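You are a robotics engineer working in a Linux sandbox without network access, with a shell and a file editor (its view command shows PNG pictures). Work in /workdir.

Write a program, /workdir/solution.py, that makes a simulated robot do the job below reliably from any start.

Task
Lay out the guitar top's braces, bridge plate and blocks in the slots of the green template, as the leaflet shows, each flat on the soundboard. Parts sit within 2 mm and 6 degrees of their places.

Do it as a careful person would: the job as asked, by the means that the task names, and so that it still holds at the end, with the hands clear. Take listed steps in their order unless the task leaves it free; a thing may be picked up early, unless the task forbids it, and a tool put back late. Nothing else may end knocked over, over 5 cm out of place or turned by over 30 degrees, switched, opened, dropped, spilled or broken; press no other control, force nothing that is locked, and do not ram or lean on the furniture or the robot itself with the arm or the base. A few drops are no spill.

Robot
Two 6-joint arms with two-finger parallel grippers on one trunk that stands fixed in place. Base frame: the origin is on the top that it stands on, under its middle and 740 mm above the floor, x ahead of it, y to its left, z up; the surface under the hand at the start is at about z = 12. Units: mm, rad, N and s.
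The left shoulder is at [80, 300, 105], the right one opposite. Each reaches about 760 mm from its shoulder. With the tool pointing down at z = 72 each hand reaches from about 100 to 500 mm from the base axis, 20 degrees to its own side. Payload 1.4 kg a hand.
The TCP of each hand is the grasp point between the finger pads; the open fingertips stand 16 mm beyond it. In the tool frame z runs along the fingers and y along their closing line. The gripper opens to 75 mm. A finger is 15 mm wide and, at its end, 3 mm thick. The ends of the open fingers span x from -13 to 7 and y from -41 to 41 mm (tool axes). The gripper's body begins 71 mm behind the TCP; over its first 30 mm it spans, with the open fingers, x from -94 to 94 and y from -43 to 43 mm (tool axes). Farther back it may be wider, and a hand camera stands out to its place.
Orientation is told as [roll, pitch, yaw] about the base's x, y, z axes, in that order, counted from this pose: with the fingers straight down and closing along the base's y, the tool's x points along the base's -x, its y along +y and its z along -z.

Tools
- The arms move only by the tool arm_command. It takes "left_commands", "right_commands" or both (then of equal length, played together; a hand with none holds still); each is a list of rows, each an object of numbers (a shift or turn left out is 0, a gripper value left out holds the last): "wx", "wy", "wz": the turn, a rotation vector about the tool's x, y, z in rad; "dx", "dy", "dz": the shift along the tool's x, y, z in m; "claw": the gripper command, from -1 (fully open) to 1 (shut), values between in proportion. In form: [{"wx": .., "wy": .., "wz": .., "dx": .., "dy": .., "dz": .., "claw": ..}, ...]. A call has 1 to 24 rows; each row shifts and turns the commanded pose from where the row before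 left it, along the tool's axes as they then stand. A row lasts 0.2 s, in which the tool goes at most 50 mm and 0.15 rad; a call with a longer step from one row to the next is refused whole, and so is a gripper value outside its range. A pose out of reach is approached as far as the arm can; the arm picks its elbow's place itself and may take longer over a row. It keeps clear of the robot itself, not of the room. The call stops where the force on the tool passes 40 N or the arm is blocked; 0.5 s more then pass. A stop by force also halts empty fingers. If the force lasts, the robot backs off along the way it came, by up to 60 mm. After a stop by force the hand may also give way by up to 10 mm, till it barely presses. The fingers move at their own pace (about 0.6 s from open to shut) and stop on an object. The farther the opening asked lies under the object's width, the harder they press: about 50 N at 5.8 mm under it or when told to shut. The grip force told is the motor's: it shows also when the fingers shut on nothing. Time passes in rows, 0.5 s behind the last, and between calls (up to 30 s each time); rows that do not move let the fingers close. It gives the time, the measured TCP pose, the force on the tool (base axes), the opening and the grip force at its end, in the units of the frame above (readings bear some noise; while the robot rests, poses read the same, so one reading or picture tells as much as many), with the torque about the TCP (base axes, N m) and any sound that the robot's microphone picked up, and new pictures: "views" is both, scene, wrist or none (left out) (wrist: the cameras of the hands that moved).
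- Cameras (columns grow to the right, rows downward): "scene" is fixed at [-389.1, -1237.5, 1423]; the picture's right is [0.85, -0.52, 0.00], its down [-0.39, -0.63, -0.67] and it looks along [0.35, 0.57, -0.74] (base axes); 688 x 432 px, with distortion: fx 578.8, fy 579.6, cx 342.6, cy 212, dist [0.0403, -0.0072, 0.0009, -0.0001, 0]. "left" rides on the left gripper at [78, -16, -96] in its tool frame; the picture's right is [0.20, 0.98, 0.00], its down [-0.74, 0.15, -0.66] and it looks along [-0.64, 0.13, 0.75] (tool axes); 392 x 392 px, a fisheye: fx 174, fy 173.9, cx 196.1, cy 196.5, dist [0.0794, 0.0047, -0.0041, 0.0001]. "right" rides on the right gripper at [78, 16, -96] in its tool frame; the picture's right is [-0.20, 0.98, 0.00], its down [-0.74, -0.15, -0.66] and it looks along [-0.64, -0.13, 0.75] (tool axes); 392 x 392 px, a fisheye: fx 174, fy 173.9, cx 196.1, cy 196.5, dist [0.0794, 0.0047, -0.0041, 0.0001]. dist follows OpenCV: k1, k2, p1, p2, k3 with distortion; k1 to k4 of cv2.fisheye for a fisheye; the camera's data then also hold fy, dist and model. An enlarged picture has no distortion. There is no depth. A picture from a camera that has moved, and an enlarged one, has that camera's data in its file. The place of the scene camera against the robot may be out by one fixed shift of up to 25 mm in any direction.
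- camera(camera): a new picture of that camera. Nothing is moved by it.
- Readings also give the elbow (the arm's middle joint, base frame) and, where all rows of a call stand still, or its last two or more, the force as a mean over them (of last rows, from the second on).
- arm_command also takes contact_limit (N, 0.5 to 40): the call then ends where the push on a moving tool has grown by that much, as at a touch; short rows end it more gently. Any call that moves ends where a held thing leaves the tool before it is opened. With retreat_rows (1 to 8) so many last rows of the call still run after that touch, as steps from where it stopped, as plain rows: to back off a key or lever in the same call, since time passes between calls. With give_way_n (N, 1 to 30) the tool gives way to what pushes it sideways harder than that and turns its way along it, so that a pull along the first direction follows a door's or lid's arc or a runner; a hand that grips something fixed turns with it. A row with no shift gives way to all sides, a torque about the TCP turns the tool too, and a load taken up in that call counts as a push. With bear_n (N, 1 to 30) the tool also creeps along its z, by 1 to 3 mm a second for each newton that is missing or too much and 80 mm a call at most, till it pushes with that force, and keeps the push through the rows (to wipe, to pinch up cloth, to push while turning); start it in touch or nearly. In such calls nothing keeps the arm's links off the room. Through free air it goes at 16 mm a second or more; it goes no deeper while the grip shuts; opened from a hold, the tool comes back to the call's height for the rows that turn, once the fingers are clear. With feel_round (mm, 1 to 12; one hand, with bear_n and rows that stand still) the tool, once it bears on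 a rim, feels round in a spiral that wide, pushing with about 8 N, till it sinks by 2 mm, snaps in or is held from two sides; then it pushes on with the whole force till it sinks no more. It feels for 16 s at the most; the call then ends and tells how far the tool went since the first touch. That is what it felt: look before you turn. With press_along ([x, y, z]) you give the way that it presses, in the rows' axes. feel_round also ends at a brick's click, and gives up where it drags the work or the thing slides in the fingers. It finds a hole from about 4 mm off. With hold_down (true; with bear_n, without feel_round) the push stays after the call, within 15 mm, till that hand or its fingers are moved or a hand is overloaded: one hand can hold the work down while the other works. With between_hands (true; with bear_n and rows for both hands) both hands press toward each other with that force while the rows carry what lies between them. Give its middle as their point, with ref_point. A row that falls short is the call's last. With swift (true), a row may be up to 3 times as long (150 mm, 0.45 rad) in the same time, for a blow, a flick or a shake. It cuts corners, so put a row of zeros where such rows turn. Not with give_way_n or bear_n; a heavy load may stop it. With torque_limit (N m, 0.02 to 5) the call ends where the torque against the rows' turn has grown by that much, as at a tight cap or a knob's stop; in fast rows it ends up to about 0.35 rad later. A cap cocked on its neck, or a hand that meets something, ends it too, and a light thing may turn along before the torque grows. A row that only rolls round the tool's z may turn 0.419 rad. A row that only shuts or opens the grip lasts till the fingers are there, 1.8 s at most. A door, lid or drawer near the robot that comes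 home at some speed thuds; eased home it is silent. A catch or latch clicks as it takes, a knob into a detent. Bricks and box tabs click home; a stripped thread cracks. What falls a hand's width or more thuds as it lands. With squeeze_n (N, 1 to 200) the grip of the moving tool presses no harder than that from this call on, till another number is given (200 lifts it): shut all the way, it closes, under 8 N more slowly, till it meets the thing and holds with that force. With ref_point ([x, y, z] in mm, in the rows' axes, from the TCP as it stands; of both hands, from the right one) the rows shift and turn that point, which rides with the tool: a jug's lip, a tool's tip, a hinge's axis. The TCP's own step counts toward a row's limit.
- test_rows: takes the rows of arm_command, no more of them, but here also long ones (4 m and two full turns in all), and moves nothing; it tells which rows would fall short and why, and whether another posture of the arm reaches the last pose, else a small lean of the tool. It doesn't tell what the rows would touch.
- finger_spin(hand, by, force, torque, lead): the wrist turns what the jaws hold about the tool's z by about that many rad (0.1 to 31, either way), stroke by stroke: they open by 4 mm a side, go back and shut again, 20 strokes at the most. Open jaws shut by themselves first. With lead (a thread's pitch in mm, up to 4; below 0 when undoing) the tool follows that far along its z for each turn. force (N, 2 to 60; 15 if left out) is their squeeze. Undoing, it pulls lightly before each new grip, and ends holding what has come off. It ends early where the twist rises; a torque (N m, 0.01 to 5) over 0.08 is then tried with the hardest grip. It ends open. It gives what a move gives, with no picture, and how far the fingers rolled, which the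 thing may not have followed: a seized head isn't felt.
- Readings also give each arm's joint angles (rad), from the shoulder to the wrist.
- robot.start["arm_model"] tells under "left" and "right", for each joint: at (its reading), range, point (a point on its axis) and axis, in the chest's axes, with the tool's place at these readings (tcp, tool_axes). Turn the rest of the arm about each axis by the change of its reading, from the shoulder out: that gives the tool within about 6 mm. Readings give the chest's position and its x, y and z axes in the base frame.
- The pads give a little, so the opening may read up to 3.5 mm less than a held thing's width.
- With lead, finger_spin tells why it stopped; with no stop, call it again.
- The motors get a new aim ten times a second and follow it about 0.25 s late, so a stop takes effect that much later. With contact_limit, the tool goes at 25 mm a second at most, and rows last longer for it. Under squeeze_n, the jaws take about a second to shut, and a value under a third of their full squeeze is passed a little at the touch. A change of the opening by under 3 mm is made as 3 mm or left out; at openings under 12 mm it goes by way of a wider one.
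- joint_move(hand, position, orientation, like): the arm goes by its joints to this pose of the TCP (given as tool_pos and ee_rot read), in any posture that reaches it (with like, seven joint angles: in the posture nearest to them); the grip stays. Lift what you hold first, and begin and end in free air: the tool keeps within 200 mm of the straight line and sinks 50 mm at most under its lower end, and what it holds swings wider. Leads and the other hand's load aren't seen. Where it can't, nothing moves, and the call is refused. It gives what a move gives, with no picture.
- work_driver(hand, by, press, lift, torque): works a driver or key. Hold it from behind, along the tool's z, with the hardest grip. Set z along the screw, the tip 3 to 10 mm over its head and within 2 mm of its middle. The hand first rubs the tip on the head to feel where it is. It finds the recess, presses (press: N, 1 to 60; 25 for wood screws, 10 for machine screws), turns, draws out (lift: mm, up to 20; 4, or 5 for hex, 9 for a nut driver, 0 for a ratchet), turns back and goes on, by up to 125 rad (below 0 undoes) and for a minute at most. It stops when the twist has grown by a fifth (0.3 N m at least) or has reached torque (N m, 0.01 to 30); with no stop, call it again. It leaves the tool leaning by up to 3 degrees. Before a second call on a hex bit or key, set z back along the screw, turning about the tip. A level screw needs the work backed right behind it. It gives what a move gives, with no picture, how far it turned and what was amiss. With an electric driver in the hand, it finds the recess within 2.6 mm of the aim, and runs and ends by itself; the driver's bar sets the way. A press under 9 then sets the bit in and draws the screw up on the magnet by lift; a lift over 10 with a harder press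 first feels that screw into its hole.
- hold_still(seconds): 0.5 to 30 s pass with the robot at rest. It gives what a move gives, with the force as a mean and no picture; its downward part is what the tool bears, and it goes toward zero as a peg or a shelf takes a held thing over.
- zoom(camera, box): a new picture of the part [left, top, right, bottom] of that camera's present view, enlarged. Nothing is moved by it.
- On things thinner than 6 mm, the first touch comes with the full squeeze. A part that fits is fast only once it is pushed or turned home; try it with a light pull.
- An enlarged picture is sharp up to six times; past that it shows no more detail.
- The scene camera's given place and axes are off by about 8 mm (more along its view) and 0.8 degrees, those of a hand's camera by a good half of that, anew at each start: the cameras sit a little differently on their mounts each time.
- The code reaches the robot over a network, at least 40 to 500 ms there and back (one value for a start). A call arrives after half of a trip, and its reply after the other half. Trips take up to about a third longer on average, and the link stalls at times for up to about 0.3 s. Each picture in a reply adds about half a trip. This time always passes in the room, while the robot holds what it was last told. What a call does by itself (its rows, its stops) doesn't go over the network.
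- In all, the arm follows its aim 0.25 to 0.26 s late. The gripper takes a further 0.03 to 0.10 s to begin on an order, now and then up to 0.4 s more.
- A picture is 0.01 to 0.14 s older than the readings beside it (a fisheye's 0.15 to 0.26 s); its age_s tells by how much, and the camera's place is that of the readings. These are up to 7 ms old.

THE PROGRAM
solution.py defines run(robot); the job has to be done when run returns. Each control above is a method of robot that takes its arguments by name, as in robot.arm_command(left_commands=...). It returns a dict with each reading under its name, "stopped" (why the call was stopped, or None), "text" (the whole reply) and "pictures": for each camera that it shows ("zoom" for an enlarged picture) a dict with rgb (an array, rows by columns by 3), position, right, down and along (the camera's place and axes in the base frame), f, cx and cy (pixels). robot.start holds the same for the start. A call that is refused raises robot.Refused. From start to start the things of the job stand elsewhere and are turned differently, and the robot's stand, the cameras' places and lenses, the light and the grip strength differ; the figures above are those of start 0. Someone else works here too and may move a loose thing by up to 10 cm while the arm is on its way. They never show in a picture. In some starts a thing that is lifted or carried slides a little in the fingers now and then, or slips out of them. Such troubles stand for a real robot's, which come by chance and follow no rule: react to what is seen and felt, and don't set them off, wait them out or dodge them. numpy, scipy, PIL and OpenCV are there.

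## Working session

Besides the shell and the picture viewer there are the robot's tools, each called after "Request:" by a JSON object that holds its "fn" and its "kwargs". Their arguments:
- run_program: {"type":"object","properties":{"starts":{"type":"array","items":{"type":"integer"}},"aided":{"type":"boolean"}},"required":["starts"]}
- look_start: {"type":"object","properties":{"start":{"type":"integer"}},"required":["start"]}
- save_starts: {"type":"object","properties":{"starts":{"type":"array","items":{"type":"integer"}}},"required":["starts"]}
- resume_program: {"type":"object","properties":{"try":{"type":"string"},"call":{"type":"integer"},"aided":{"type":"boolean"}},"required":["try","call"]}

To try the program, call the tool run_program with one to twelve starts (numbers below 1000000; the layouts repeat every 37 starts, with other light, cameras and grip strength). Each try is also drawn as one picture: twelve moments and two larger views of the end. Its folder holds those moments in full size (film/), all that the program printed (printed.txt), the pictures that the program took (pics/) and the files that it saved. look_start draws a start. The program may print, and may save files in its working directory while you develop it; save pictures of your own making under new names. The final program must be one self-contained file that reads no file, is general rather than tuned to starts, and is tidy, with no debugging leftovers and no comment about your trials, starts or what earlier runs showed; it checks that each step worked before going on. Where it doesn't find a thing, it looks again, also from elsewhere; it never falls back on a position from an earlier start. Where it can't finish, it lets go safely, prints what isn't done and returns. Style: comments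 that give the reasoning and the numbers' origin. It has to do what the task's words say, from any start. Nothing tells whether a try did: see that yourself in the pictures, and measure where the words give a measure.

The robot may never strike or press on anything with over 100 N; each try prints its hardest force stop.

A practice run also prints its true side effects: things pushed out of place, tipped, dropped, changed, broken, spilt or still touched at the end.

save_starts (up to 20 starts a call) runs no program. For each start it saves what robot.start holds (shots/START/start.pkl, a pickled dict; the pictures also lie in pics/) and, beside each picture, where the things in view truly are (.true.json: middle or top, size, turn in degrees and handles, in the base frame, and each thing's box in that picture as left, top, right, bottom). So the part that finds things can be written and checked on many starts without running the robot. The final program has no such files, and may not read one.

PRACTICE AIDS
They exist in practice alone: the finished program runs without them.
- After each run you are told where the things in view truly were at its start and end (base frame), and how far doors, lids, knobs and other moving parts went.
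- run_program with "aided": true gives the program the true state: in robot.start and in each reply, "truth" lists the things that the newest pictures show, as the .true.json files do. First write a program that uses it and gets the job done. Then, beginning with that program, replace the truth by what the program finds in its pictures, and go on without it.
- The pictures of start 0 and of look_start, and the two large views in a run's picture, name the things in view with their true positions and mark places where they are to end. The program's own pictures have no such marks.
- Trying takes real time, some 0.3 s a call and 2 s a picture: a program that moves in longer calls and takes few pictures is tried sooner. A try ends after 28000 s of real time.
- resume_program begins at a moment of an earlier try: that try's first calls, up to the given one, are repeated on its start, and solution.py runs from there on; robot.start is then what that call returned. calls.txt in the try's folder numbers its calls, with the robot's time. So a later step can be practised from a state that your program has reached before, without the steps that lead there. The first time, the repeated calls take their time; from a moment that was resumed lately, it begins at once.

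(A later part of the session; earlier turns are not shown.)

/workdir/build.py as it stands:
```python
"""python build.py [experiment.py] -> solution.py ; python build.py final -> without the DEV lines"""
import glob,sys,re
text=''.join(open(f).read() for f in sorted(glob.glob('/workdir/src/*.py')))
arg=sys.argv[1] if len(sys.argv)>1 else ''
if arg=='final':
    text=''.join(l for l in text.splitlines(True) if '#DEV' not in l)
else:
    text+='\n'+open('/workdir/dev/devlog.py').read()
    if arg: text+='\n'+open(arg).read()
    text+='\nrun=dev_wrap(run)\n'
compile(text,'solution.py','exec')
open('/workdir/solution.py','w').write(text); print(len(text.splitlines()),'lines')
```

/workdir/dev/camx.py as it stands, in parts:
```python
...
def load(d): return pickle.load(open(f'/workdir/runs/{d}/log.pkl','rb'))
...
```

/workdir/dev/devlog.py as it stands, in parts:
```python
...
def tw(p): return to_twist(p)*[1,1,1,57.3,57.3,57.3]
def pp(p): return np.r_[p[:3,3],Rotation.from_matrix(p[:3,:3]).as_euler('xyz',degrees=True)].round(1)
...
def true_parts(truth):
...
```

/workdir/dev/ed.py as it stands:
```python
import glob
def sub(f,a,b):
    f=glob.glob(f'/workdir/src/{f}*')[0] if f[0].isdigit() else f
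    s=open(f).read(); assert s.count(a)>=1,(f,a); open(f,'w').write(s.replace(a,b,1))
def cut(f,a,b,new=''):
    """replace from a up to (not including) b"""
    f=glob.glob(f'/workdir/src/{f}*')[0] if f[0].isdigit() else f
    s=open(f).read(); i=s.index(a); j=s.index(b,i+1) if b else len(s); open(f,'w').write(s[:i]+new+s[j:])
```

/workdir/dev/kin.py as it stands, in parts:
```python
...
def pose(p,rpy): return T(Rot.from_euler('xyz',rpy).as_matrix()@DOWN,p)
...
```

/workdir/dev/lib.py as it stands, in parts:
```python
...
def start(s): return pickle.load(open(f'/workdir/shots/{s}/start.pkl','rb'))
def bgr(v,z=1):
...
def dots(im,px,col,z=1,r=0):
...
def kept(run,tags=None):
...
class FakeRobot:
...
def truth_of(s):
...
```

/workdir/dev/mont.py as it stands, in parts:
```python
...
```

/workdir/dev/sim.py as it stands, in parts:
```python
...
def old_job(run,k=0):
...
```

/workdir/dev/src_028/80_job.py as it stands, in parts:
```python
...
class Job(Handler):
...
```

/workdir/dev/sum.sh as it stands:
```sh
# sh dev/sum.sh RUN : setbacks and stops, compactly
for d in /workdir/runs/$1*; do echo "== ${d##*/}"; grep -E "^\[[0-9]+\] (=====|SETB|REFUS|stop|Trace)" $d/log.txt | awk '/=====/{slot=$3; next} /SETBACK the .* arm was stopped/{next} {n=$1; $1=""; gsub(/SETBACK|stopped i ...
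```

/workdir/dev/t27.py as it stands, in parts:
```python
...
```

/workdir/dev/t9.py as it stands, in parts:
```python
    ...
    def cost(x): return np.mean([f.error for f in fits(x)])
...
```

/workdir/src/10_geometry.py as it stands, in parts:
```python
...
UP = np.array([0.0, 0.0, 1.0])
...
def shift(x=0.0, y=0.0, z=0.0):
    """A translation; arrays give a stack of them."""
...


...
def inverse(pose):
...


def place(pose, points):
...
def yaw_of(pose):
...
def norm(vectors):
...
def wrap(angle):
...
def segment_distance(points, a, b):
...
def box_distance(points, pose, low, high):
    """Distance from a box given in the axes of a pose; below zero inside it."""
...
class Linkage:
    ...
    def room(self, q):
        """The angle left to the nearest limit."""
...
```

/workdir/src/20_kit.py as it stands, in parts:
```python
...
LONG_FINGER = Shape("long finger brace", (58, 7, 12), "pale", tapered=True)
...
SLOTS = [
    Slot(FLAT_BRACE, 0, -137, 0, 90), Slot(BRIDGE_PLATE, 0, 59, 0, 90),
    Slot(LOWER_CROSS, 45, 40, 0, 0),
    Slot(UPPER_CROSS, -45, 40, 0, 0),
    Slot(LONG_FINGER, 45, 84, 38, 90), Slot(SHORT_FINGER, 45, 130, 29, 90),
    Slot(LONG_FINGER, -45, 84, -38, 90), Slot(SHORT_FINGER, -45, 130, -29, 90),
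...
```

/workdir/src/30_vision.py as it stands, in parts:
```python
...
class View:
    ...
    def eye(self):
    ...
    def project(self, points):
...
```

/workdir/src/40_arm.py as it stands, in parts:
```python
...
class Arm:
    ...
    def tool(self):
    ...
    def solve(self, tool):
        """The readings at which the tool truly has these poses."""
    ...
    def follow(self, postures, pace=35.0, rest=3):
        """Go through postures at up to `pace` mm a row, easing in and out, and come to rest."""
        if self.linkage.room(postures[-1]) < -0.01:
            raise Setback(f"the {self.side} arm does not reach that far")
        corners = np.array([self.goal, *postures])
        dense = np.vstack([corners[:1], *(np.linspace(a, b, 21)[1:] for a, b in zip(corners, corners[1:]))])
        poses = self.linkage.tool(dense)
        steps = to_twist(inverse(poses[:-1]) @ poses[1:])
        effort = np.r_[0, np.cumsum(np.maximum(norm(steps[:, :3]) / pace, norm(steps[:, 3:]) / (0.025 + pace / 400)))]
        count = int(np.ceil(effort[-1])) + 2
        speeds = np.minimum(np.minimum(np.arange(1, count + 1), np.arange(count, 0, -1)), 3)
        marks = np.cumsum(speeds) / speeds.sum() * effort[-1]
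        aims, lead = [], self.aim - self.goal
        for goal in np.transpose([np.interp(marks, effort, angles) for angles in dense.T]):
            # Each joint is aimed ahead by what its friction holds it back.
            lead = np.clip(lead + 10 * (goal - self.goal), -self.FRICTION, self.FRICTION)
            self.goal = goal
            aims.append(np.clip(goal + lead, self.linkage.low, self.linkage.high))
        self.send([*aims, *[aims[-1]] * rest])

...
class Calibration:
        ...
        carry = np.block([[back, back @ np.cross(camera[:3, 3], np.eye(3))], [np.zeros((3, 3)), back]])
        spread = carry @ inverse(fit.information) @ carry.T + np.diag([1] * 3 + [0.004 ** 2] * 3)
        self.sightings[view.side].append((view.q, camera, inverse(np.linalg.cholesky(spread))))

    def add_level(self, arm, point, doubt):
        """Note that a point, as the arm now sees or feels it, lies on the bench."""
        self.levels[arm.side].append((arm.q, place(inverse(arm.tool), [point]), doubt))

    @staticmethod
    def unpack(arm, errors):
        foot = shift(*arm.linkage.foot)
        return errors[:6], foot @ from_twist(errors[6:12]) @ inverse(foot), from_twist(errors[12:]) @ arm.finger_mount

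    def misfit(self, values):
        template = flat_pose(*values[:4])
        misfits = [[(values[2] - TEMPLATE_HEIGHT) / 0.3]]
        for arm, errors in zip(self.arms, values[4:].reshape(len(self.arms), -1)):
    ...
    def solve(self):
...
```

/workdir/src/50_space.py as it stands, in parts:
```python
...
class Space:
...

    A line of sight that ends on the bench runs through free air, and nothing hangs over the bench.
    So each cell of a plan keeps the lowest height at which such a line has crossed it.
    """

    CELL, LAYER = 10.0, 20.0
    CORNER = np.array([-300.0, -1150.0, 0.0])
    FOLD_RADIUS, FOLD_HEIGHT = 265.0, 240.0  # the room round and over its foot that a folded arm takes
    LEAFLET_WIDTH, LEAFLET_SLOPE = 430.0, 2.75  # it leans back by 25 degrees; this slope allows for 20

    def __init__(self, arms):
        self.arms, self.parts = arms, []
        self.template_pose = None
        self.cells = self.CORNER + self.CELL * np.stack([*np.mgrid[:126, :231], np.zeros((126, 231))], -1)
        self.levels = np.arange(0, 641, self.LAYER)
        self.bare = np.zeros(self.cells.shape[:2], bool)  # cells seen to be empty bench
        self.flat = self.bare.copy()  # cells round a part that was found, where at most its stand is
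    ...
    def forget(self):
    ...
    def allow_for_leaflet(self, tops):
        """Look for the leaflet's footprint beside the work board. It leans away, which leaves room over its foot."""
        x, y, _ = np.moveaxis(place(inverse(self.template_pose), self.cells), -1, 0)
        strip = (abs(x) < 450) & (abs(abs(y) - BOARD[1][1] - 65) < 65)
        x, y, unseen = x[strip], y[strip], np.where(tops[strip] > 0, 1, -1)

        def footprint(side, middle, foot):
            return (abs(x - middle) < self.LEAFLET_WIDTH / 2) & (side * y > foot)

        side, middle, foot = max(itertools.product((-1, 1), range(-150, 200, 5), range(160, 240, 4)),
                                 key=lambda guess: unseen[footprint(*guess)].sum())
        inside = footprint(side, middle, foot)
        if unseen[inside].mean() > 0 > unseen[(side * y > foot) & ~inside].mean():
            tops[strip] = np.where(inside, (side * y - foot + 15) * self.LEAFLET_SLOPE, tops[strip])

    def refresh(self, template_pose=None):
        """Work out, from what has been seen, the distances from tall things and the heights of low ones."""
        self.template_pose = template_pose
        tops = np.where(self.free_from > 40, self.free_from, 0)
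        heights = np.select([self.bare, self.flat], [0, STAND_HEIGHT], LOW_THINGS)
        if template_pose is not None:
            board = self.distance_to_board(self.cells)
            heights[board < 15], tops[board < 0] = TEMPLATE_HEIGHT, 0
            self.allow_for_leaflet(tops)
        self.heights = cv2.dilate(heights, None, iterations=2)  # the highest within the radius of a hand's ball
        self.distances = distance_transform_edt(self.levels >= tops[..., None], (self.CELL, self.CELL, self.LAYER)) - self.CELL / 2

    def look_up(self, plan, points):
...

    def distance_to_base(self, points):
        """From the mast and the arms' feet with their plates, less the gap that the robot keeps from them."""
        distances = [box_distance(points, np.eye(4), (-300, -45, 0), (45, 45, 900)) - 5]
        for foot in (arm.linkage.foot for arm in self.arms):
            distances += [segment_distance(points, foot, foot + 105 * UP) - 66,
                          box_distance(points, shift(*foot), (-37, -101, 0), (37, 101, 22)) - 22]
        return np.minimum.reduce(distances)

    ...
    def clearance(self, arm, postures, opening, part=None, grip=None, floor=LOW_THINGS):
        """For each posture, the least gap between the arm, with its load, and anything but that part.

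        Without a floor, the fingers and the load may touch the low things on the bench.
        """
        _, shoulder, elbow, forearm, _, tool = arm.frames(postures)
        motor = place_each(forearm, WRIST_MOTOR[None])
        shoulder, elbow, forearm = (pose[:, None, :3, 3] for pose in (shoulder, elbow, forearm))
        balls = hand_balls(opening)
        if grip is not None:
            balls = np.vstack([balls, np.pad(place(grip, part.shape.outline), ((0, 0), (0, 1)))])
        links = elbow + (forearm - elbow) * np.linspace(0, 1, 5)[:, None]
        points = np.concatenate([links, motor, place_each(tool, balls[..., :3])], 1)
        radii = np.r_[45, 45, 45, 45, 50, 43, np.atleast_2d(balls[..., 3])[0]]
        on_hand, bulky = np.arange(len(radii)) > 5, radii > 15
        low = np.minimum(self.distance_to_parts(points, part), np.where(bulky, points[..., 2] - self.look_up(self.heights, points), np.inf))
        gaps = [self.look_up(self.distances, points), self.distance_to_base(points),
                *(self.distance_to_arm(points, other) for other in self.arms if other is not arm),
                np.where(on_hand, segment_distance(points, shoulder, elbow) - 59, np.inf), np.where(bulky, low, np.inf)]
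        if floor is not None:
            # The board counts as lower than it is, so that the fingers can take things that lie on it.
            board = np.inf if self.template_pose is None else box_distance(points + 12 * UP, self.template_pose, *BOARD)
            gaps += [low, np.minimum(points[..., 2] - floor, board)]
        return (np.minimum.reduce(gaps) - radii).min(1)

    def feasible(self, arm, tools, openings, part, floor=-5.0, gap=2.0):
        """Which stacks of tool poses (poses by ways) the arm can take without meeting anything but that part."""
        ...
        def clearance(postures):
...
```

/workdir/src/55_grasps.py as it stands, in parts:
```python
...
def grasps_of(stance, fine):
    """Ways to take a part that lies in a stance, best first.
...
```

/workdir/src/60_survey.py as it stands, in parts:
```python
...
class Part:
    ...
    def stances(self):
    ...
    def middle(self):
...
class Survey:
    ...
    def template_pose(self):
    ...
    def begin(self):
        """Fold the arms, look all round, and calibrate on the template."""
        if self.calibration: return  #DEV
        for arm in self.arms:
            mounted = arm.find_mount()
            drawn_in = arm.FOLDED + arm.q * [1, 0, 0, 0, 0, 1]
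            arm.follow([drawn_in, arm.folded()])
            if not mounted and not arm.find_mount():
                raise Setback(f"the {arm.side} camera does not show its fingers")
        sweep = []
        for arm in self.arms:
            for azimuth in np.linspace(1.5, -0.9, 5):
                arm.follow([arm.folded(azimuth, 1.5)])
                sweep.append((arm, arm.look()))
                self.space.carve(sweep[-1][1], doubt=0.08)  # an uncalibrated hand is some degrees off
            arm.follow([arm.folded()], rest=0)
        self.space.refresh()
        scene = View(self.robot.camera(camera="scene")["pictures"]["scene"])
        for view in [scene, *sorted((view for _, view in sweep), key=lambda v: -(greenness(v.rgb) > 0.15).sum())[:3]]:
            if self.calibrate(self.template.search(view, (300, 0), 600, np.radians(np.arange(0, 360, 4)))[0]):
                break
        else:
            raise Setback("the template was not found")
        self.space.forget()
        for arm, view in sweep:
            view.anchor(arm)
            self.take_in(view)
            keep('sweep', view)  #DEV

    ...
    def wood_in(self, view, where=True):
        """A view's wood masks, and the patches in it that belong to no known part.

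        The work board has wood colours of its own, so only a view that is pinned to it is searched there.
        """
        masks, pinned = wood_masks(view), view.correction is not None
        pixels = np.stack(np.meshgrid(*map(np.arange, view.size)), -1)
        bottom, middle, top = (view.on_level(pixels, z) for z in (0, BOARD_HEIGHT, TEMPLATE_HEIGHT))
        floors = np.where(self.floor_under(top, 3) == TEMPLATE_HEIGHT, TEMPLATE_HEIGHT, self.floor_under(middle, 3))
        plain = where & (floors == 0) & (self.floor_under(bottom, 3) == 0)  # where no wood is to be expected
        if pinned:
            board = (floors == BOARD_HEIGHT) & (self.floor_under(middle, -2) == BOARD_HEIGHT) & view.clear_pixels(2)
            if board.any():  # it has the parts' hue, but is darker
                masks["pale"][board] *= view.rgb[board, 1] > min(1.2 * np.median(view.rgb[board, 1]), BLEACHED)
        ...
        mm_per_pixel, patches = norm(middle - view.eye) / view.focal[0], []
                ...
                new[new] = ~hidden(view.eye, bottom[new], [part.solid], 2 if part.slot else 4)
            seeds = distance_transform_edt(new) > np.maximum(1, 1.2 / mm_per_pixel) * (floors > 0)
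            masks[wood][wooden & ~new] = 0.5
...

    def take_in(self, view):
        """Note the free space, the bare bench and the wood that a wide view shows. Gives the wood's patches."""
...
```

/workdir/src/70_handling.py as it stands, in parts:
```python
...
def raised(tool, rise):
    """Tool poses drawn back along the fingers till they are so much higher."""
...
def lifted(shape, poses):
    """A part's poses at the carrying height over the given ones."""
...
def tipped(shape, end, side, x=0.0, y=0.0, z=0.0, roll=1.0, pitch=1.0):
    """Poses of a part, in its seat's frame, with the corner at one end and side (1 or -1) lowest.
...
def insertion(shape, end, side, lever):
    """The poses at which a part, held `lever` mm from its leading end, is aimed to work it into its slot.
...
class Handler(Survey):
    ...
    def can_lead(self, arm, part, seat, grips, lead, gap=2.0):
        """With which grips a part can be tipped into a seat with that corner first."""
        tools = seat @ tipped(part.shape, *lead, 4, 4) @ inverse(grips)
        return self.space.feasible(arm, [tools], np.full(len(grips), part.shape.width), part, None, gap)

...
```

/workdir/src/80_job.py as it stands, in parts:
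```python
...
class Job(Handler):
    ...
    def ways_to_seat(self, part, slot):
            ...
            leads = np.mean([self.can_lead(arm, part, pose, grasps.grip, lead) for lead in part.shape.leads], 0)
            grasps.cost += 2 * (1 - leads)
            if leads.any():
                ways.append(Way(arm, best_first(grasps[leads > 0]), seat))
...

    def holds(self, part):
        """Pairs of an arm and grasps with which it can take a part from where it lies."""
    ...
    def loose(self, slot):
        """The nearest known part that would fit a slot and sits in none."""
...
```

```bash
cd /workdir/dev && sh sum.sh 028_start12; sh sum.sh 028_start17; sed -i "s/if \"robot's body\" not in text and 'blocked' not in text/if \"robot's body\" not in text/; s/,'\\\\n     tool.*$/)/" t27.py; python t27.py 02[78]; cat > t32.py <<'E'
from sim import *
j=old_job('027_start23'); p=[p for p in j.parts if p.shape is LONG_FINGER and p.pose[0,3]>600][0]; a=j.arms[1]
for st in p.stances:
    g=grasps_of(st,False); r=a.linkage.room(a.solve(p.pose@g.tool)); r2=a.linkage.room(a.solve(raised(p.pose@g.tool,46))); r3=a.linkage.room(a.solve(lifted(p.shape,p.pose)@g.tool))
    k=r>0.05; print(st.width,len(g),k.sum(),(k&(r2>.05)).sum(),(k&(r3>.05)).sum())
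    for i in np.flatnonzero(k)[:6]: print(np.degrees(g.pitch[i]),g.square[i],a.solve(p.pose@g.tool[i]),j.space.clearance(a,a.solve(p.pose@g.tool[i:i+1]),g.opening[i],p,floor=-5))
E
python t32.py
```

```text
== 028_start12
[1176]12:  end block does not go into its slot
== 028_start17
[238]1:  fingers missed bridge plate x3; [447]5:  short finger is not where it was; [763]6: stop row 1 (row 1: arm would meet robot's body; short by 7.0 mm and 0 x2; [791]6: stop row 1 (row 1: arm would meet robot's body; short by 9.0 mm and 0; [794]7: stop  (left): arm was blocked (arm near robot's body)
027_start33 394 right body [ 0.3  -0.57  2.27  1.    0.16  0.45] own -3.0 12 base -1.0 12 [ 146. -307.  115.]
028_start10 477 right body [-1.55 -0.45  2.38  0.68  0.52  0.6 ] own 44.0 12 base 1.0 12 [  40. -425.   60.]
028_start17 763 left body [-0.55 -0.51  2.22  1.52 -0.1   1.07] own 8.0 8 base 9.0 8 [119. 234. 139.]
028_start17 777 left body [-0.53 -0.51  2.21  1.54 -0.11  1.07] own 9.0 8 base 10.0 8 [120. 234. 142.]
028_start17 791 left body [-0.68 -0.56  2.22  1.53 -0.03  1.21] own 8.0 8 base 9.0 8 [110. 227. 141.]
028_start17 794 left body [-0.68 -0.56  2.22  1.53 -0.03  1.21] own 8.0 8 base 9.0 8 [110. 227. 141.]
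028_start6 544 right body [ 1.41 -0.06  2.21  0.17 -0.45 -0.47] own 155.0 10 base -6.0 12 [ 66. -36.  42.]
7.0 2372 6 6 2
55.0 False [-0.52  1.2   0.38  0.68 -0.51 -0.53] [-28.92]
55.0 False [-0.52  1.19  0.41  0.65 -0.44 -0.3 ] [-36.86]
55.0 False [-0.51  1.19  0.41  0.68 -0.59 -0.75] [-34.1]
50.0 False [-0.56  1.16  0.43  0.69 -0.36 -0.62] [-12.63]
55.0 False [-0.55  1.1   0.59  0.52 -0.35 -0.38] [-35.65]
55.0 False [-0.54  1.09  0.63  0.49 -0.42 -0.6 ] [-24.54]
58.0 36 1 1 1
55.0 True [-0.67  1.12  0.57  0.51  0.24  0.21] [-49.89]
```

```bash
cd /workdir && PYTHONPATH=dev python - <<'E'
from ed import *
cut('50',"    def distance_to_base","    @staticmethod",'''    def distance_to_base(self, points, bulky=False):
        """From the mast and the arms' feet with their plates. The robot stops a hand's bulk short of these."""
        distances = [box_distance(points, np.eye(4), (-300, -45, 0), (45, 45, 900)) - 5 * bulky]
        for foot in (arm.linkage.foot for arm in self.arms):
            distances += [segment_distance(points, foot, foot + 105 * UP) - 66,
                          box_distance(points, shift(*foot), (-37, -101, 0), (37, 101, 22)) - 22 * bulky]
        return np.minimum.reduce(distances)

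''')
sub('50',"points), self.distance_to_base(points),","points), self.distance_to_base(points, bulky),")
E
cd dev; cat > t33.py <<'E'
from sim import *
TP=pickle.load(open('templates.pkl','rb'))
for s in range(37):
    j=Job(FakeRobot(start(s))); j.space.free_from[:]=0; j.space.bare[:]=True; j.space.refresh(TP[s] if np.shape(TP[s])==(4,4) else None)
    j.parts+=true_parts(truth_of(s))
    for p in j.parts:
        r=[(p.middle-a.linkage.foot)[:2] for a in j.arms]; r=min(r,key=norm)
        if 190<norm(r)<560 and norm(p.middle)>170: continue
        h=j.holds(p); n=sum(len(g) for a,g in h)
        if n<40: print(s,p.shape.name,p.middle[:2].round(),round(norm(r)),round(np.degrees(wrap(2*(yaw_of(p.pose)-np.arctan2(r[1],r[0])))/2)),[(a.side[0],len(g),round(float(g.cost[0]),1)) for a,g in h])
E
python t33.py; grep FOUND ../runs/027_start23/log.txt | grep "long fi"
```

```text
1 long tone bar [246. 316.] 187 52 [('l', 6, 4.4)]
14 short tone bar [ 135. -341.] 86 -67 [('r', 29, 1.1)]
23 long finger brace [ 617. -694.] 682 -77 []
27 long finger brace [ 508. -817.] 684 8 [('r', 1, 6.7)]
36 long finger brace [ 351. -894.] 661 -43 [('r', 8, 4.8)]
36 bridge plate [ 419. -797.] 613 -36 [('r', 1, 1.6)]
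[131] FOUND long finger brace [-6. 0. 1.] 0 [0.1 -0.4]
[131] FOUND long finger brace [-1. 5. -2.] 1 [0. 0.]
```

```bash
cd /workdir && PYTHONPATH=dev python - <<'E'
from ed import *
sub('70',"""        tools = seat @ tipped(part.shape, *lead, 4, 4) @ inverse(grips)
        return self.space.feasible(arm, [tools], np""","""        tools = seat @ insertion(part.shape, *lead, part.shape.length / 2)[::2, None] @ inverse(grips)
        return self.space.feasible(arm, tools, np""")
sub('40',"self.linkage.room(postures[-1]) < -0.01","self.linkage.room(postures[-1]) < -0.03")
sub('80',"""            grasps.cost += 2 * (1 - leads)
""","""            grasps.cost += 2 * (1 - leads) + 4 * np.maximum(0.4 - arm.linkage.room(arm.solve(pose @ grasps.tool)), 0)
""")
E
python build.py; cd dev; export OMP_NUM_THREADS=1 OPENBLAS_NUM_THREADS=1; (timeout 560 python sim.py '028_start[2689]*' > /tmp/a.txt 2>&1 &  timeout 560 python sim.py '028_start1[0247]' > /tmp/b.txt 2>&1; wait); tail -n 8 /tmp/a.txt /tmp/b.txt
```

```text
2358 lines
==> /tmp/a.txt <==
028_start2 0:rr4dr0.0 1:rr3dr0.0 2:dr0.2 3:dr1.8 4:dr0.4 5:rr5*dr0.9 6:rr4*dr0.2 7:rr4dr1.0 8:rr3*dr0.0 9:dr0.0 10:dr0.0 11:dr0.0 12:dr0.0 20
028_start20 0:rl4dr0.1 1:rr3dr0.0 2:rr5*dr0.4 3:dr1.0 4:dr1.1 5:dr2.1 6:dr0.6 7:dr1.0 8:dr0.0 9:dr0.1 10:dr0.0 11:dl1.0 12:rl3dr0.1 22
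028_start21 0:rr4dr0.0 1:rr4dr0.0 2:dr0.8 3:rr4dr0.2 4:dr1.3 5:<no hand gets to the slot of the short finger brace> 6:dr0.0 7:rr3dr0.0 8:rr4*dr0.0 9:dr0.1 10:dr0.0 11:dr0.2 12:dr0.4 18
028_start6 0:rr4dr0.0 1:rr3dr0.0 2:dr0.7 3:rr4*dr0.2 4:rr5*dr0.8 5:dr0.8 6:dr0.4 7:dr1.8 8:dr0.0 9:dr0.0 10:dr0.0 11:rl4*dl0.6 12:dr0.6 17
028_start8 0:rr3dr0.0 1:rr4dr0.0 2:rl8*dl3.9 3:dr0.2 4:dr0.4 5:dr0.6 6:dr0.0 7:rr4*dr0.5 8:dr0.0 9:dr0.0 10:dr0.0 11:dl0.6 12:dr0.8 16
028_start9 0:rl3dl0.1 1:rr3dr0.0 2:dr0.2 3:dr0.2 4:rr6*dr0.4 5:dr1.1 6:dl1.1 7:dl1.8 8:dr0.0 9:dr0.0 10:dl2.5 11:dl0.1 12:rl4dr0.6 14

==> /tmp/b.txt <==
028_start10 0:rr4dr0.0 1:rr3dr0.0 2:rr7dr0.8 3:rr4dr0.3 4:dr1.1 5:dr2.1 6:rl3dr0.2 7:rl4dr0.0 8:rr4*dr0.0 9:dr0.1 10:dr0.0 11:dl0.6 12:dr0.8 27
028_start12 0:rl3dl0.1 1:rr3dr0.0 2:dr0.8 3:rr4dr0.2 4:rr4*dr1.0 5:rl6*dr2.1 6:dl0.8 7:dr0.0 8:dr0.0 9:dr0.1 10:rl4dl0.2 11:dl0.1 12:rl4dr0.1 22
028_start14 0:rl5*dr0.0 1:rr3dr0.0 2:dr0.8 3:rr4dr0.3 4:dr1.3 5:rl6*dr2.1 6:dr1.1 7:dr0.8 8:dr0.0 9:rr4*dr0.1 10:dr0.0 11:dl0.6 12:rl4*dr0.6 19
028_start17 0:rr3dr0.0 1:rr3dr0.0 2:dr0.3 3:dr0.2 4:dr0.4 5:dr0.7 6:rl4*dr0.4 7:dr1.6 8:dr0.0 9:dr0.0 10:dr0.0 11:dl1.1 12:rl4*dr0.1 16
```

```bash
cd /workdir/dev && cat > t34.py <<'E'
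from sim import *
for run in ('028_start21','028_start20'):
    j=old_job(run); sp=j.space; slot=SLOTS[5]; p=j.loose(slot); a=j.arms[1]; T=j.template_pose
    for s in SLOTS[:5]: q=j.loose(s); q.pose=T@s.seat; q.slot=s
    print(run,pp(T),pp(slot.seat))
    tops=np.where(sp.free_from>40,sp.free_from,0); sp.allow_for_leaflet(tops)
    print([int(x) for x in sp.look_up(np.minimum(tops,999),place(T,[(70,y,0) for y in range(150,300,10)]))])
    g=grasps_of(p.shape.stances[0],True); tools=T@slot.seat@g.tool; Q=a.solve(tools)
    for i in np.argsort(g.pitch+10*(g.tool[:,0,0]>0)):
        if a.linkage.room(Q[i])>-0.1: print(int(np.degrees(g.pitch[i])),Q[i][3:],a.linkage.room(Q[i]).round(2),sp.clearance(a,Q[i:i+1],15,p,floor=-5).round(),[sp.clearance(a,a.solve(T@slot.seat@insertion(p.shape,*l,20)[::2]@g.tool[i]),7,p,floor=None).min().round().item() for l in p.shape.leads])
E
python t34.py
```

```text
028_start21 [ 355.2 -327.8   18.9    0.     0.   -89.7] [ 71.4 112.4  -4.    0.    0.  135. ]
[0, 0, 556, 478, 79, 107, 134, 162, 189, 217, 244, 272, 299, 327, 706]
-14 [ 1.76 -0.19  0.83] 0.01 [-53.] [-54.0, -53.0, -53.0, -53.0]
-10 [ 1.66 -0.13  0.87] 0.12 [-49.] [-49.0, -53.0, -49.0, -49.0]
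-5 [ 1.57 -0.06  0.9 ] 0.21 [-32.] [-48.0, -53.0, -55.0, -36.0]
0 [1.48 0.   0.93] 0.3 [-20.] [-48.0, -45.0, -43.0, -39.0]
5 [1.41 0.08 0.96] 0.37 [-35.] [-48.0, -39.0, -44.0, -35.0]
10 [1.33 0.15 0.98] 0.44 [-48.] [-55.0, -48.0, -48.0, -48.0]
14 [1.27 0.23 1.01] 0.51 [-34.] [-40.0, -34.0, -34.0, -34.0]
20 [1.2  0.31 1.03] 0.57 [-17.] [-45.0, -34.0, -18.0, -34.0]
25 [1.14 0.39 1.05] 0.64 [-9.] [-34.0, -24.0, -15.0, -23.0]
29 [1.08 0.48 1.07] 0.7 [-0.] [-32.0, -10.0, -13.0, -9.0]
35 [1.02 0.57 1.09] 0.76 [7.] [-24.0, -2.0, -12.0, -0.0]
-20 [ 1.11  0.34 -1.9 ] 0.15 [-1.] [-21.0, -13.0, -11.0, -11.0]
-14 [ 1.16  0.25 -1.93] 0.13 [-3.] [-16.0, -17.0, -23.0, -17.0]
-10 [ 1.23  0.16 -1.96] 0.1 [-5.] [-25.0, -27.0, -22.0, -13.0]
-5 [ 1.29  0.08 -2.  ] 0.06 [-10.] [-30.0, -19.0, -18.0, -12.0]
0 [ 1.36  0.   -2.03] 0.03 [-15.] [-35.0, -24.0, -23.0, -22.0]
5 [ 1.44 -0.08 -2.07] -0.01 [-21.] [-50.0, -32.0, -23.0, -31.0]
10 [ 1.52 -0.15 -2.11] -0.05 [-27.] [-38.0, -37.0, -27.0, -34.0]
14 [ 1.61 -0.22 -2.15] -0.09 [-43.] [-52.0, -43.0, -43.0, -43.0]
028_start20 [ 310.4 -179.    18.9    0.     0.   -90. ] [ 71.4 112.4  -4.    0.    0.  135. ]
[0, 0, 3, 129, 999, 999, 999, 998, 962, 63, 90, 118, 145, 204, 999]
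-20 [ 1.8  -0.18  0.47] -0.02 [-55.] [-55.0, -55.0, -55.0, -55.0]
-14 [ 1.68 -0.14  0.5 ] 0.1 [-55.] [-55.0, -55.0, -55.0, -55.0]
-10 [ 1.57 -0.1   0.52] 0.21 [-48.] [-55.0, -55.0, -55.0, -55.0]
-5 [ 1.47 -0.06  0.54] 0.31 [-48.] [-55.0, -48.0, -48.0, -48.0]
0 [ 1.36 -0.01  0.57] 0.41 [-48.] [-55.0, -48.0, -48.0, -48.0]
5 [1.27 0.04 0.59] 0.51 [-45.] [-55.0, -48.0, -45.0, -48.0]
10 [1.17 0.09 0.61] 0.6 [-38.] [-48.0, -48.0, -38.0, -47.0]
14 [1.08 0.15 0.62] 0.7 [-28.] [-48.0, -32.0, -28.0, -29.0]
20 [0.99 0.21 0.64] 0.79 [-11.] [-47.0, -21.0, -24.0, -12.0]
25 [0.89 0.27 0.65] 0.88 [-1.] [-31.0, -16.0, -23.0, -3.0]
29 [0.8  0.34 0.66] 0.98 [8.] [-17.0, -4.0, -12.0, 6.0]
35 [0.7  0.41 0.67] 0.93 [11.] [-21.0, 4.0, 1.0, 12.0]
```

```bash
cd /workdir && PYTHONPATH=dev python - <<'E'
from ed import *
cut('50',"        x, y, unseen = x[strip]","    def refresh",'''        x, y, unseen = x[strip], y[strip], tops[strip] > 0

        def footprint(side, middle, foot, margin=0):
            return (abs(x - middle) < self.LEAFLET_WIDTH / 2 + margin) & (side * y > foot - margin)

        side, middle, foot = max(itertools.product((-1, 1), range(-150, 200, 5), range(160, 240, 4)),
                                 key=lambda guess: (unseen[footprint(*guess)] - 0.3).sum())
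        inside = footprint(side, middle, foot, 15)
        if unseen[inside].mean() > 0.3 > unseen[(side * y > foot) & ~inside].mean():  # a wall would go on at its sides
            tops[strip] = np.where(inside, (side * y - foot + 12) * self.LEAFLET_SLOPE, tops[strip])

''')
sub('50',"LEAFLET_WIDTH, LEAFLET_SLOPE = 430.0","LEAFLET_WIDTH, LEAFLET_SLOPE = 420.0")
E
cd dev; python t34.py | grep -v "^-[12]"; cat > t35.py <<'E'
from sim import *
for d in sorted(glob.glob('/workdir/runs/02[78]_*')):
    j=old_job(d.split('/')[-1]); sp=j.space; T=j.template_pose
    tops=np.where(sp.free_from>40,sp.free_from,0); sp.allow_for_leaflet(tops)
    print(d[-2:],[int(x) for x in sp.look_up(np.minimum(tops,999),place(T,[(x,220,0) for x in (-100,70,200)]))],end='; ')
E
python t35.py
```

```text
028_start21 [ 355.2 -327.8   18.9    0.     0.   -89.7] [ 71.4 112.4  -4.    0.    0.  135. ]
[0, 12, 38, 66, 93, 120, 148, 175, 203, 231, 258, 286, 313, 341, 712]
-5 [ 1.57 -0.06  0.9 ] 0.21 [-23.] [-48.0, -39.0, -48.0, -37.0]
0 [1.48 0.   0.93] 0.3 [-14.] [-48.0, -25.0, -37.0, -23.0]
5 [1.41 0.08 0.96] 0.37 [-5.] [-48.0, -17.0, -25.0, -15.0]
10 [1.33 0.15 0.98] 0.44 [3.] [-48.0, -7.0, -15.0, -6.0]
14 [1.27 0.23 1.01] 0.51 [10.] [-36.0, 0.0, -7.0, 2.0]
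20 [1.2  0.31 1.03] 0.57 [14.] [-23.0, 7.0, 0.0, 9.0]
25 [1.14 0.39 1.05] 0.64 [14.] [-14.0, 14.0, 6.0, 16.0]
29 [1.08 0.48 1.07] 0.7 [12.] [-6.0, 22.0, 12.0, 23.0]
35 [1.02 0.57 1.09] 0.76 [11.] [1.0, 29.0, 12.0, 12.0]
-5 [ 1.29  0.08 -2.  ] 0.06 [4.] [-27.0, 2.0, -7.0, 3.0]
0 [ 1.36  0.   -2.03] 0.03 [4.] [-27.0, -7.0, -13.0, -4.0]
5 [ 1.44 -0.08 -2.07] -0.01 [-4.] [-27.0, -18.0, -20.0, -14.0]
10 [ 1.52 -0.15 -2.11] -0.05 [-14.] [-33.0, -26.0, -26.0, -24.0]
14 [ 1.61 -0.22 -2.15] -0.09 [-24.] [-38.0, -27.0, -27.0, -27.0]
028_start20 [ 310.4 -179.    18.9    0.     0.   -90. ] [ 71.4 112.4  -4.    0.    0.  135. ]
[0, 0, 5, 33, 60, 88, 115, 143, 170, 197, 225, 253, 280, 334, 999]
-5 [ 1.47 -0.06  0.54] 0.31 [-11.] [-48.0, -25.0, -35.0, -23.0]
0 [ 1.36 -0.01  0.57] 0.41 [-0.] [-48.0, -13.0, -25.0, -12.0]
5 [1.27 0.04 0.59] 0.51 [7.] [-47.0, -2.0, -14.0, -0.0]
10 [1.17 0.09 0.61] 0.6 [14.] [-35.0, 5.0, -3.0, 7.0]
14 [1.08 0.15 0.62] 0.7 [14.] [-25.0, 12.0, 5.0, 13.0]
20 [0.99 0.21 0.64] 0.79 [14.] [-13.0, 19.0, 10.0, 20.0]
25 [0.89 0.27 0.65] 0.88 [14.] [-1.0, 26.0, 17.0, 27.0]
29 [0.8  0.34 0.66] 0.98 [12.] [5.0, 33.0, 23.0, 23.0]
35 [0.7  0.41 0.67] 0.93 [11.] [11.0, 31.0, 12.0, 12.0]
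t1 [165, 164, 165]; 15 [164, 164, 164]; 23 [132, 132, 132]; 33 [143, 143, 0]; 10 [109, 109, 109]; 12 [132, 132, 131]; 13 [154, 154, 154]; 14 [132, 132, 132]; 16 [164, 164, 164]; 17 [131, 131, 131]; t2 [121, 121, 120]; 20 [143, 143, 142]; 21 [175, 175, 176]; t6 [110, 109, 110]; t8 [120, 120, 121]; t9 [165, 165, 165]; 
```

```bash
cd /workdir && python build.py
```

```text
2358 lines
```

Request:
{"fn": "run_program", "kwargs": {"starts": [22,24,27,33]}}

```text
start 22: the program ran to its end; ended at 114 s after 58 calls; force stops 0; side effects: none; picture: runs/029_start22/film.png
truly, at the start (base frame, mm): lower cross brace middle [408.0, -109.0, 8.0], turned -5.0 degrees; upper cross brace middle [300.0, -575.0, 8.0], turned -4.0 degrees; transverse bar middle [104.0, -110.0, 8.0], turned 28.0 degrees; flat brace middle [176.0, -15.0, 8.0], turned -10.0 degrees; long tone bar middle [199.0, -641.0, 7.0], turned 3.0 degrees; short tone bar middle [296.0, -721.0, 7.0], turned 141.0 degrees; long finger brace middle [524.0, 10.0, 6.0], turned -170.0 degrees; short finger brace middle [406.0, -13.0, 6.0], turned -27.0 degrees; long finger brace middle [94.0, -762.0, 6.0], turned -37.0 degrees; short finger brace middle [389.0, -791.0, 6.0], turned 60.0 degrees; bridge plate middle [419.0, -697.0, 10.0], turned 0.0 degrees; neck block middle [561.0, 85.0, 29.0], turned 146.0 degrees; end block middle [369.0, 59.0, 33.0], turned -19.0 degrees; pickup cover middle [429.0, 240.0, 12.0], turned -95.0 degrees; maple spacer middle [359.0, 285.0, 5.0], turned -93.0 degrees; pole piece middle [299.0, 295.0, 19.0], turned -90.0 degrees
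truly, at the end (base frame, mm): lower cross brace middle [408.0, -109.0, 8.0], turned -5.0 degrees; upper cross brace middle [300.0, -575.0, 8.0], turned -4.0 degrees; transverse bar middle [104.0, -110.0, 8.0], turned 28.0 degrees; flat brace middle [176.0, -15.0, 8.0], turned -10.0 degrees; long tone bar middle [199.0, -641.0, 7.0], turned 3.0 degrees; short tone bar middle [296.0, -721.0, 7.0], turned 141.0 degrees; long finger brace middle [524.0, 10.0, 6.0], turned -170.0 degrees; short finger brace middle [406.0, -13.0, 6.0], turned -27.0 degrees; long finger brace middle [94.0, -762.0, 6.0], turned -37.0 degrees; short finger brace middle [389.0, -791.0, 6.0], turned 60.0 degrees; bridge plate middle [419.0, -697.0, 10.0], turned 0.0 degrees; neck block middle [561.0, 85.0, 29.0], turned 146.0 degrees; end block middle [369.0, 59.0, 33.0], turned -19.0 degrees; leaflet middle [611.0, -361.0, 133.0], turned -90.0 degrees
ance_to_board
    return box_distance(points * [1, 1, 0] + 10 * UP, self.template_pose, *BOARD)
  File "solution.py", line 113, in box_distance
    local = place(inverse(pose), points)
                  ~~~~~~~^^^^^^
  File "solution.py", line 59, in inverse
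    return np.linalg.inv(pose)
           ~~~~~~~~~~~~~^^^^^^
    _assert_stacked_square(a)
    ~~~~~~~~~~~~~~~~~~~~~~^^^
    raise LinAlgError('%d-dimensional array given. Array must be '
            'at least two-dimensional' % a.ndim)
numpy.linalg.LinAlgError: 0-dimensional array given. Array must be at least two-dimensional

start 24: the program ran to its end; ended at 116 s after 58 calls; force stops 0; side effects: none; picture: runs/029_start24/film.png
truly, at the start (base frame, mm): lower cross brace middle [360.0, -7.0, 8.0], turned 9.0 degrees; upper cross brace middle [380.0, -488.0, 8.0], turned -175.0 degrees; transverse bar middle [286.0, 46.0, 8.0], turned -3.0 degrees; flat brace middle [399.0, 143.0, 3.0], turned -8.0 degrees; long tone bar middle [65.0, -484.0, 7.0], turned -78.0 degrees; short tone bar middle [154.0, -577.0, 7.0], turned -97.0 degrees; long finger brace middle [181.0, 118.0, 6.0], turned 58.0 degrees; short finger brace middle [122.0, -77.0, 6.0], turned 66.0 degrees; long finger brace middle [326.0, -653.0, 6.0], turned -108.0 degrees; short finger brace middle [189.0, -473.0, 6.0], turned 160.0 degrees; bridge plate middle [419.0, -597.0, 10.0], turned 0.0 degrees; neck block middle [116.0, 67.0, 29.0], turned -53.0 degrees; end block middle [553.0, 113.0, 33.0], turned -34.0 degrees; pickup cover middle [429.0, 340.0, 12.0], turned -95.0 degrees; maple spacer middle [359.0, 285.0, 5.0], turned -87.0 degrees; pole piece middle [299.0, 315.0, 19.0], turned -90.0 degrees
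truly, at the end (base frame, mm): lower cross brace middle [360.0, -7.0, 8.0], turned 9.0 degrees; upper cross brace middle [380.0, -488.0, 8.0], turned -175.0 degrees; transverse bar middle [286.0, 46.0, 8.0], turned -3.0 degrees; flat brace middle [399.0, 143.0, 3.0], turned -8.0 degrees; long tone bar middle [65.0, -484.0, 7.0], turned -78.0 degrees; short tone bar middle [154.0, -577.0, 7.0], turned -97.0 degrees; long finger brace middle [181.0, 118.0, 6.0], turned 58.0 degrees; short finger brace middle [122.0, -77.0, 6.0], turned 66.0 degrees; long finger brace middle [326.0, -653.0, 6.0], turned -108.0 degrees; short finger brace middle [189.0, -473.0, 6.0], turned 160.0 degrees; bridge plate middle [419.0, -597.0, 10.0], turned 0.0 degrees; neck block middle [116.0, 67.0, 29.0], turned -53.0 degrees; end block middle [553.0, 113.0, 33.0], turned -34.0 degrees; leaflet middle [619.0, -235.0, 133.0], turned -89.0 degrees
ance_to_board
    return box_distance(points * [1, 1, 0] + 10 * UP, self.template_pose, *BOARD)
  File "solution.py", line 113, in box_distance
    local = place(inverse(pose), points)
                  ~~~~~~~^^^^^^
  File "solution.py", line 59, in inverse
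    return np.linalg.inv(pose)
           ~~~~~~~~~~~~~^^^^^^
    _assert_stacked_square(a)
    ~~~~~~~~~~~~~~~~~~~~~~^^^
    raise LinAlgError('%d-dimensional array given. Array must be '
            'at least two-dimensional' % a.ndim)
numpy.linalg.LinAlgError: 0-dimensional array given. Array must be at least two-dimensional

start 27: the program ran to its end; ended at 112 s after 56 calls; force stops 0; side effects: none; picture: runs/029_start27/film.png
truly, at the start (base frame, mm): lower cross brace middle [524.0, 36.0, 8.0], turned -95.0 degrees; upper cross brace middle [91.0, -755.0, 8.0], turned -70.0 degrees; transverse bar middle [110.0, 125.0, 8.0], turned -163.0 degrees; flat brace middle [242.0, -76.0, 3.0], turned 8.0 degrees; long tone bar middle [364.0, -859.0, 7.0], turned 10.0 degrees; short tone bar middle [247.0, -614.0, 7.0], turned 175.0 degrees; long finger brace middle [180.0, -120.0, 6.0], turned 179.0 degrees; short finger brace middle [287.0, -4.0, 8.0], turned 52.0 degrees; long finger brace middle [508.0, -817.0, 6.0], turned 139.0 degrees; short finger brace middle [159.0, -428.0, 6.0], turned 23.0 degrees; bridge plate middle [419.0, -697.0, 10.0], turned 0.0 degrees; neck block middle [412.0, 110.0, 29.0], turned -104.0 degrees; end block middle [389.0, -63.0, 33.0], turned -33.0 degrees; pickup cover middle [429.0, 240.0, 12.0], turned -95.0 degrees; maple spacer middle [359.0, 285.0, 5.0], turned -93.0 degrees; pole piece middle [299.0, 295.0, 19.0], turned -90.0 degrees
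truly, at the end (base frame, mm): lower cross brace middle [524.0, 36.0, 8.0], turned -95.0 degrees; upper cross brace middle [91.0, -755.0, 8.0], turned -70.0 degrees; transverse bar middle [110.0, 125.0, 8.0], turned -163.0 degrees; flat brace middle [242.0, -76.0, 3.0], turned 8.0 degrees; long tone bar middle [364.0, -859.0, 7.0], turned 10.0 degrees; short tone bar middle [247.0, -614.0, 7.0], turned 175.0 degrees; long finger brace middle [180.0, -120.0, 6.0], turned 179.0 degrees; short finger brace middle [287.0, -4.0, 8.0], turned 52.0 degrees; long finger brace middle [508.0, -817.0, 6.0], turned 139.0 degrees; short finger brace middle [159.0, -428.0, 6.0], turned 23.0 degrees; bridge plate middle [419.0, -697.0, 10.0], turned 0.0 degrees; neck block middle [412.0, 110.0, 29.0], turned -104.0 degrees; end block middle [389.0, -63.0, 33.0], turned -33.0 degrees; maple spacer middle [359.0, 185.0, 5.0], turned -87.0 degrees; pickup cover middle [429.0, 240.0, 12.0], turned -95.0 degrees; pole piece middle [299.0, 295.0, 19.0], turned -90.0 degrees
ance_to_board
    return box_distance(points * [1, 1, 0] + 10 * UP, self.template_pose, *BOARD)
  File "solution.py", line 113, in box_distance
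    local = place(inverse(pose), points)
                  ~~~~~~~^^^^^^
  File "solution.py", line 59, in inverse
    return np.linalg.inv(pose)
           ~~~~~~~~~~~~~^^^^^^
    _assert_stacked_square(a)
    ~~~~~~~~~~~~~~~~~~~~~~^^^
    raise LinAlgError('%d-dimensional array given. Array must be '
            'at least two-dimensional' % a.ndim)
numpy.linalg.LinAlgError: 0-dimensional array given. Array must be at least two-dimensional

start 33: the program ran to its end; ended at 108 s after 57 calls; force stops 0; side effects: none; picture: runs/029_start33/film.png
truly, at the start (base frame, mm): lower cross brace middle [218.0, 51.0, 8.0], turned 167.0 degrees; upper cross brace middle [341.0, -423.0, 8.0], turned 0.0 degrees; transverse bar middle [411.0, 236.0, 8.0], turned 118.0 degrees; flat brace middle [235.0, 168.0, 3.0], turned -10.0 degrees; long tone bar middle [217.0, -532.0, 7.0], turned -7.0 degrees; short tone bar middle [167.0, -678.0, 7.0], turned -120.0 degrees; long finger brace middle [249.0, 235.0, 6.0], turned -124.0 degrees; short finger brace middle [57.0, 137.0, 6.0], turned -29.0 degrees; long finger brace middle [539.0, -434.0, 6.0], turned -8.0 degrees; short finger brace middle [242.0, -625.0, 6.0], turned 128.0 degrees; bridge plate middle [369.0, -547.0, 10.0], turned 0.0 degrees; neck block middle [192.0, 266.0, 29.0], turned 21.0 degrees; end block middle [409.0, 79.0, 33.0], turned -11.0 degrees; pickup cover middle [379.0, 390.0, 12.0], turned -95.0 degrees; maple spacer middle [309.0, 335.0, 5.0], turned -87.0 degrees; pole piece middle [249.0, 325.0, 19.0], turned -90.0 degrees
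truly, at the end (base frame, mm): lower cross brace middle [218.0, 51.0, 8.0], turned 167.0 degrees; upper cross brace middle [341.0, -423.0, 8.0], turned 0.0 degrees; transverse bar middle [411.0, 236.0, 8.0], turned 118.0 degrees; flat brace middle [235.0, 168.0, 3.0], turned -10.0 degrees; long tone bar middle [217.0, -532.0, 7.0], turned -7.0 degrees; short tone bar middle [167.0, -678.0, 7.0], turned -120.0 degrees; long finger brace middle [249.0, 235.0, 6.0], turned -124.0 degrees; short finger brace middle [57.0, 137.0, 6.0], turned -29.0 degrees; long finger brace middle [539.0, -434.0, 6.0], turned -8.0 degrees; short finger brace middle [242.0, -625.0, 6.0], turned 128.0 degrees; bridge plate middle [369.0, -547.0, 10.0], turned 0.0 degrees; neck block middle [192.0, 266.0, 29.0], turned 21.0 degrees; end block middle [409.0, 79.0, 33.0], turned -11.0 degrees; leaflet middle [576.0, -151.0, 133.0], turned -90.0 degrees
ance_to_board
    return box_distance(points * [1, 1, 0] + 10 * UP, self.template_pose, *BOARD)
  File "solution.py", line 113, in box_distance
    local = place(inverse(pose), points)
                  ~~~~~~~^^^^^^
  File "solution.py", line 59, in inverse
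    return np.linalg.inv(pose)
           ~~~~~~~~~~~~~^^^^^^
    _assert_stacked_square(a)
    ~~~~~~~~~~~~~~~~~~~~~~^^^
    raise LinAlgError('%d-dimensional array given. Array must be '
            'at least two-dimensional' % a.ndim)
numpy.linalg.LinAlgError: 0-dimensional array given. Array must be at least two-dimensional
```

```bash
cd /workdir && PYTHONPATH=dev python - <<'E'
from ed import *
sub('60',"""        self.space.forget()
""","""        self.space.forget()
        self.space.refresh(self.template_pose)
""")
E
cd dev; cat > t36.py <<'E'
from sim import *
import lib
lib.log=lambda *a:None
run=sys.argv[1]; j=old_job(run); known=list(j.parts); j.parts.clear(); ims=[]
def draw(v,ps):
    im=bgr(v)
    for p in ps: dots(im,v.project(p.points),(255,0,0) if p.wood=='pale' else (0,0,255))
    return im
for t,n,v in kept(run,['sweep'])[6:9]:
    v.correction=None; t0=time.time(); ps=j.take_in(v); print(len(ps),round(time.time()-t0,1)); ims.append(draw(v,ps))
# later views of the template with some seated parts unknown
j.spilt=True
for s in SLOTS[:4]: p=Part(s.shape,j.template_pose@s.seat); p.slot=s; j.parts.append(p)
K=kept(run,lambda t,n:t=='sight' and n>int(sys.argv[2]))
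for t,n,vs,f in K[::4][:3]:
    v=vs[0]; v.correction=None; ps=j.take_in(v); print(n,len(ps),v.correction is not None and tw(v.correction)[3:]); ims.append(draw(v,ps))
cv2.imwrite('../view/a.png',np.vstack([np.hstack(ims[:3]),np.hstack(ims[3:6])]))
E
rm -f ../view/a.png; python t36.py 028_start12 850
```

```text
6 0.3
6 0.3
5 0.3
861 10 [-0.01 -0.54  0.1 ]
934 3 [-0.38 -0.48 -0.07]
1045 4 False
```

View /workdir/view/a.png

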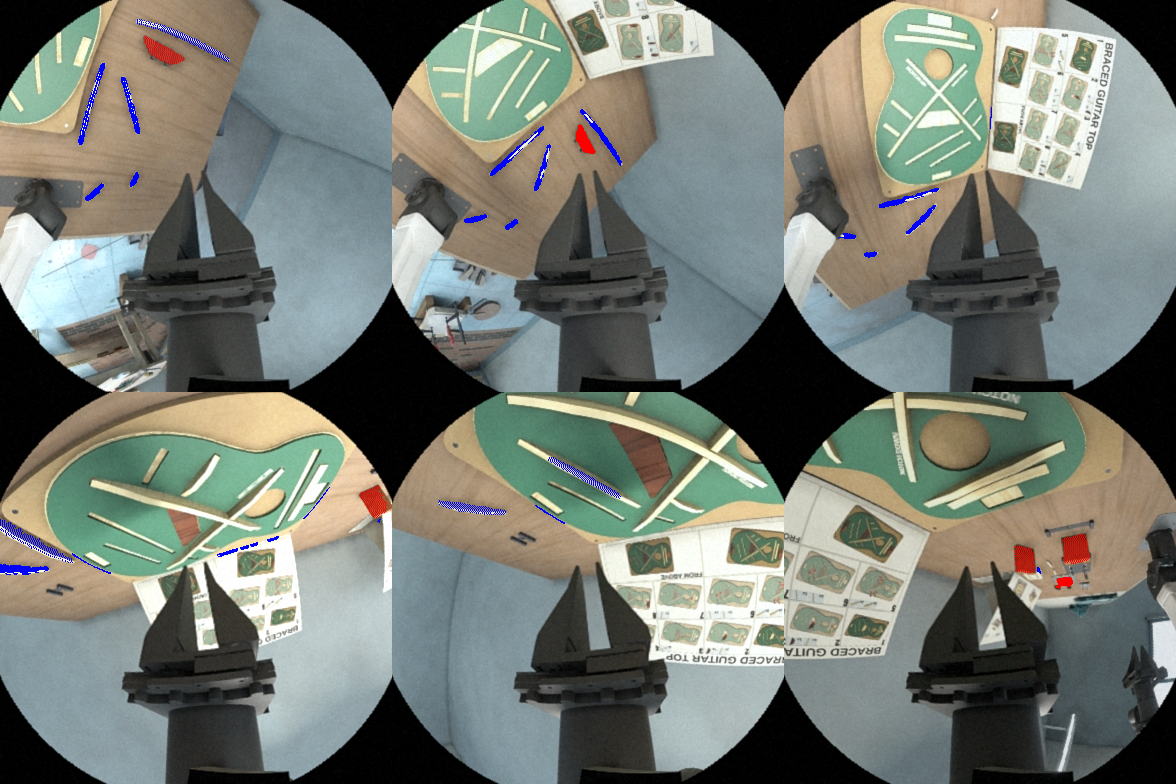

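```bash
cd /workdir && sed -i 's|1.2 / mm_per_pixel) \* (floors > 0)|1.2 / mm_per_pixel) * pinned  # less the slivers along edges|' src/60* && python build.py
```

```text
2359 lines
```

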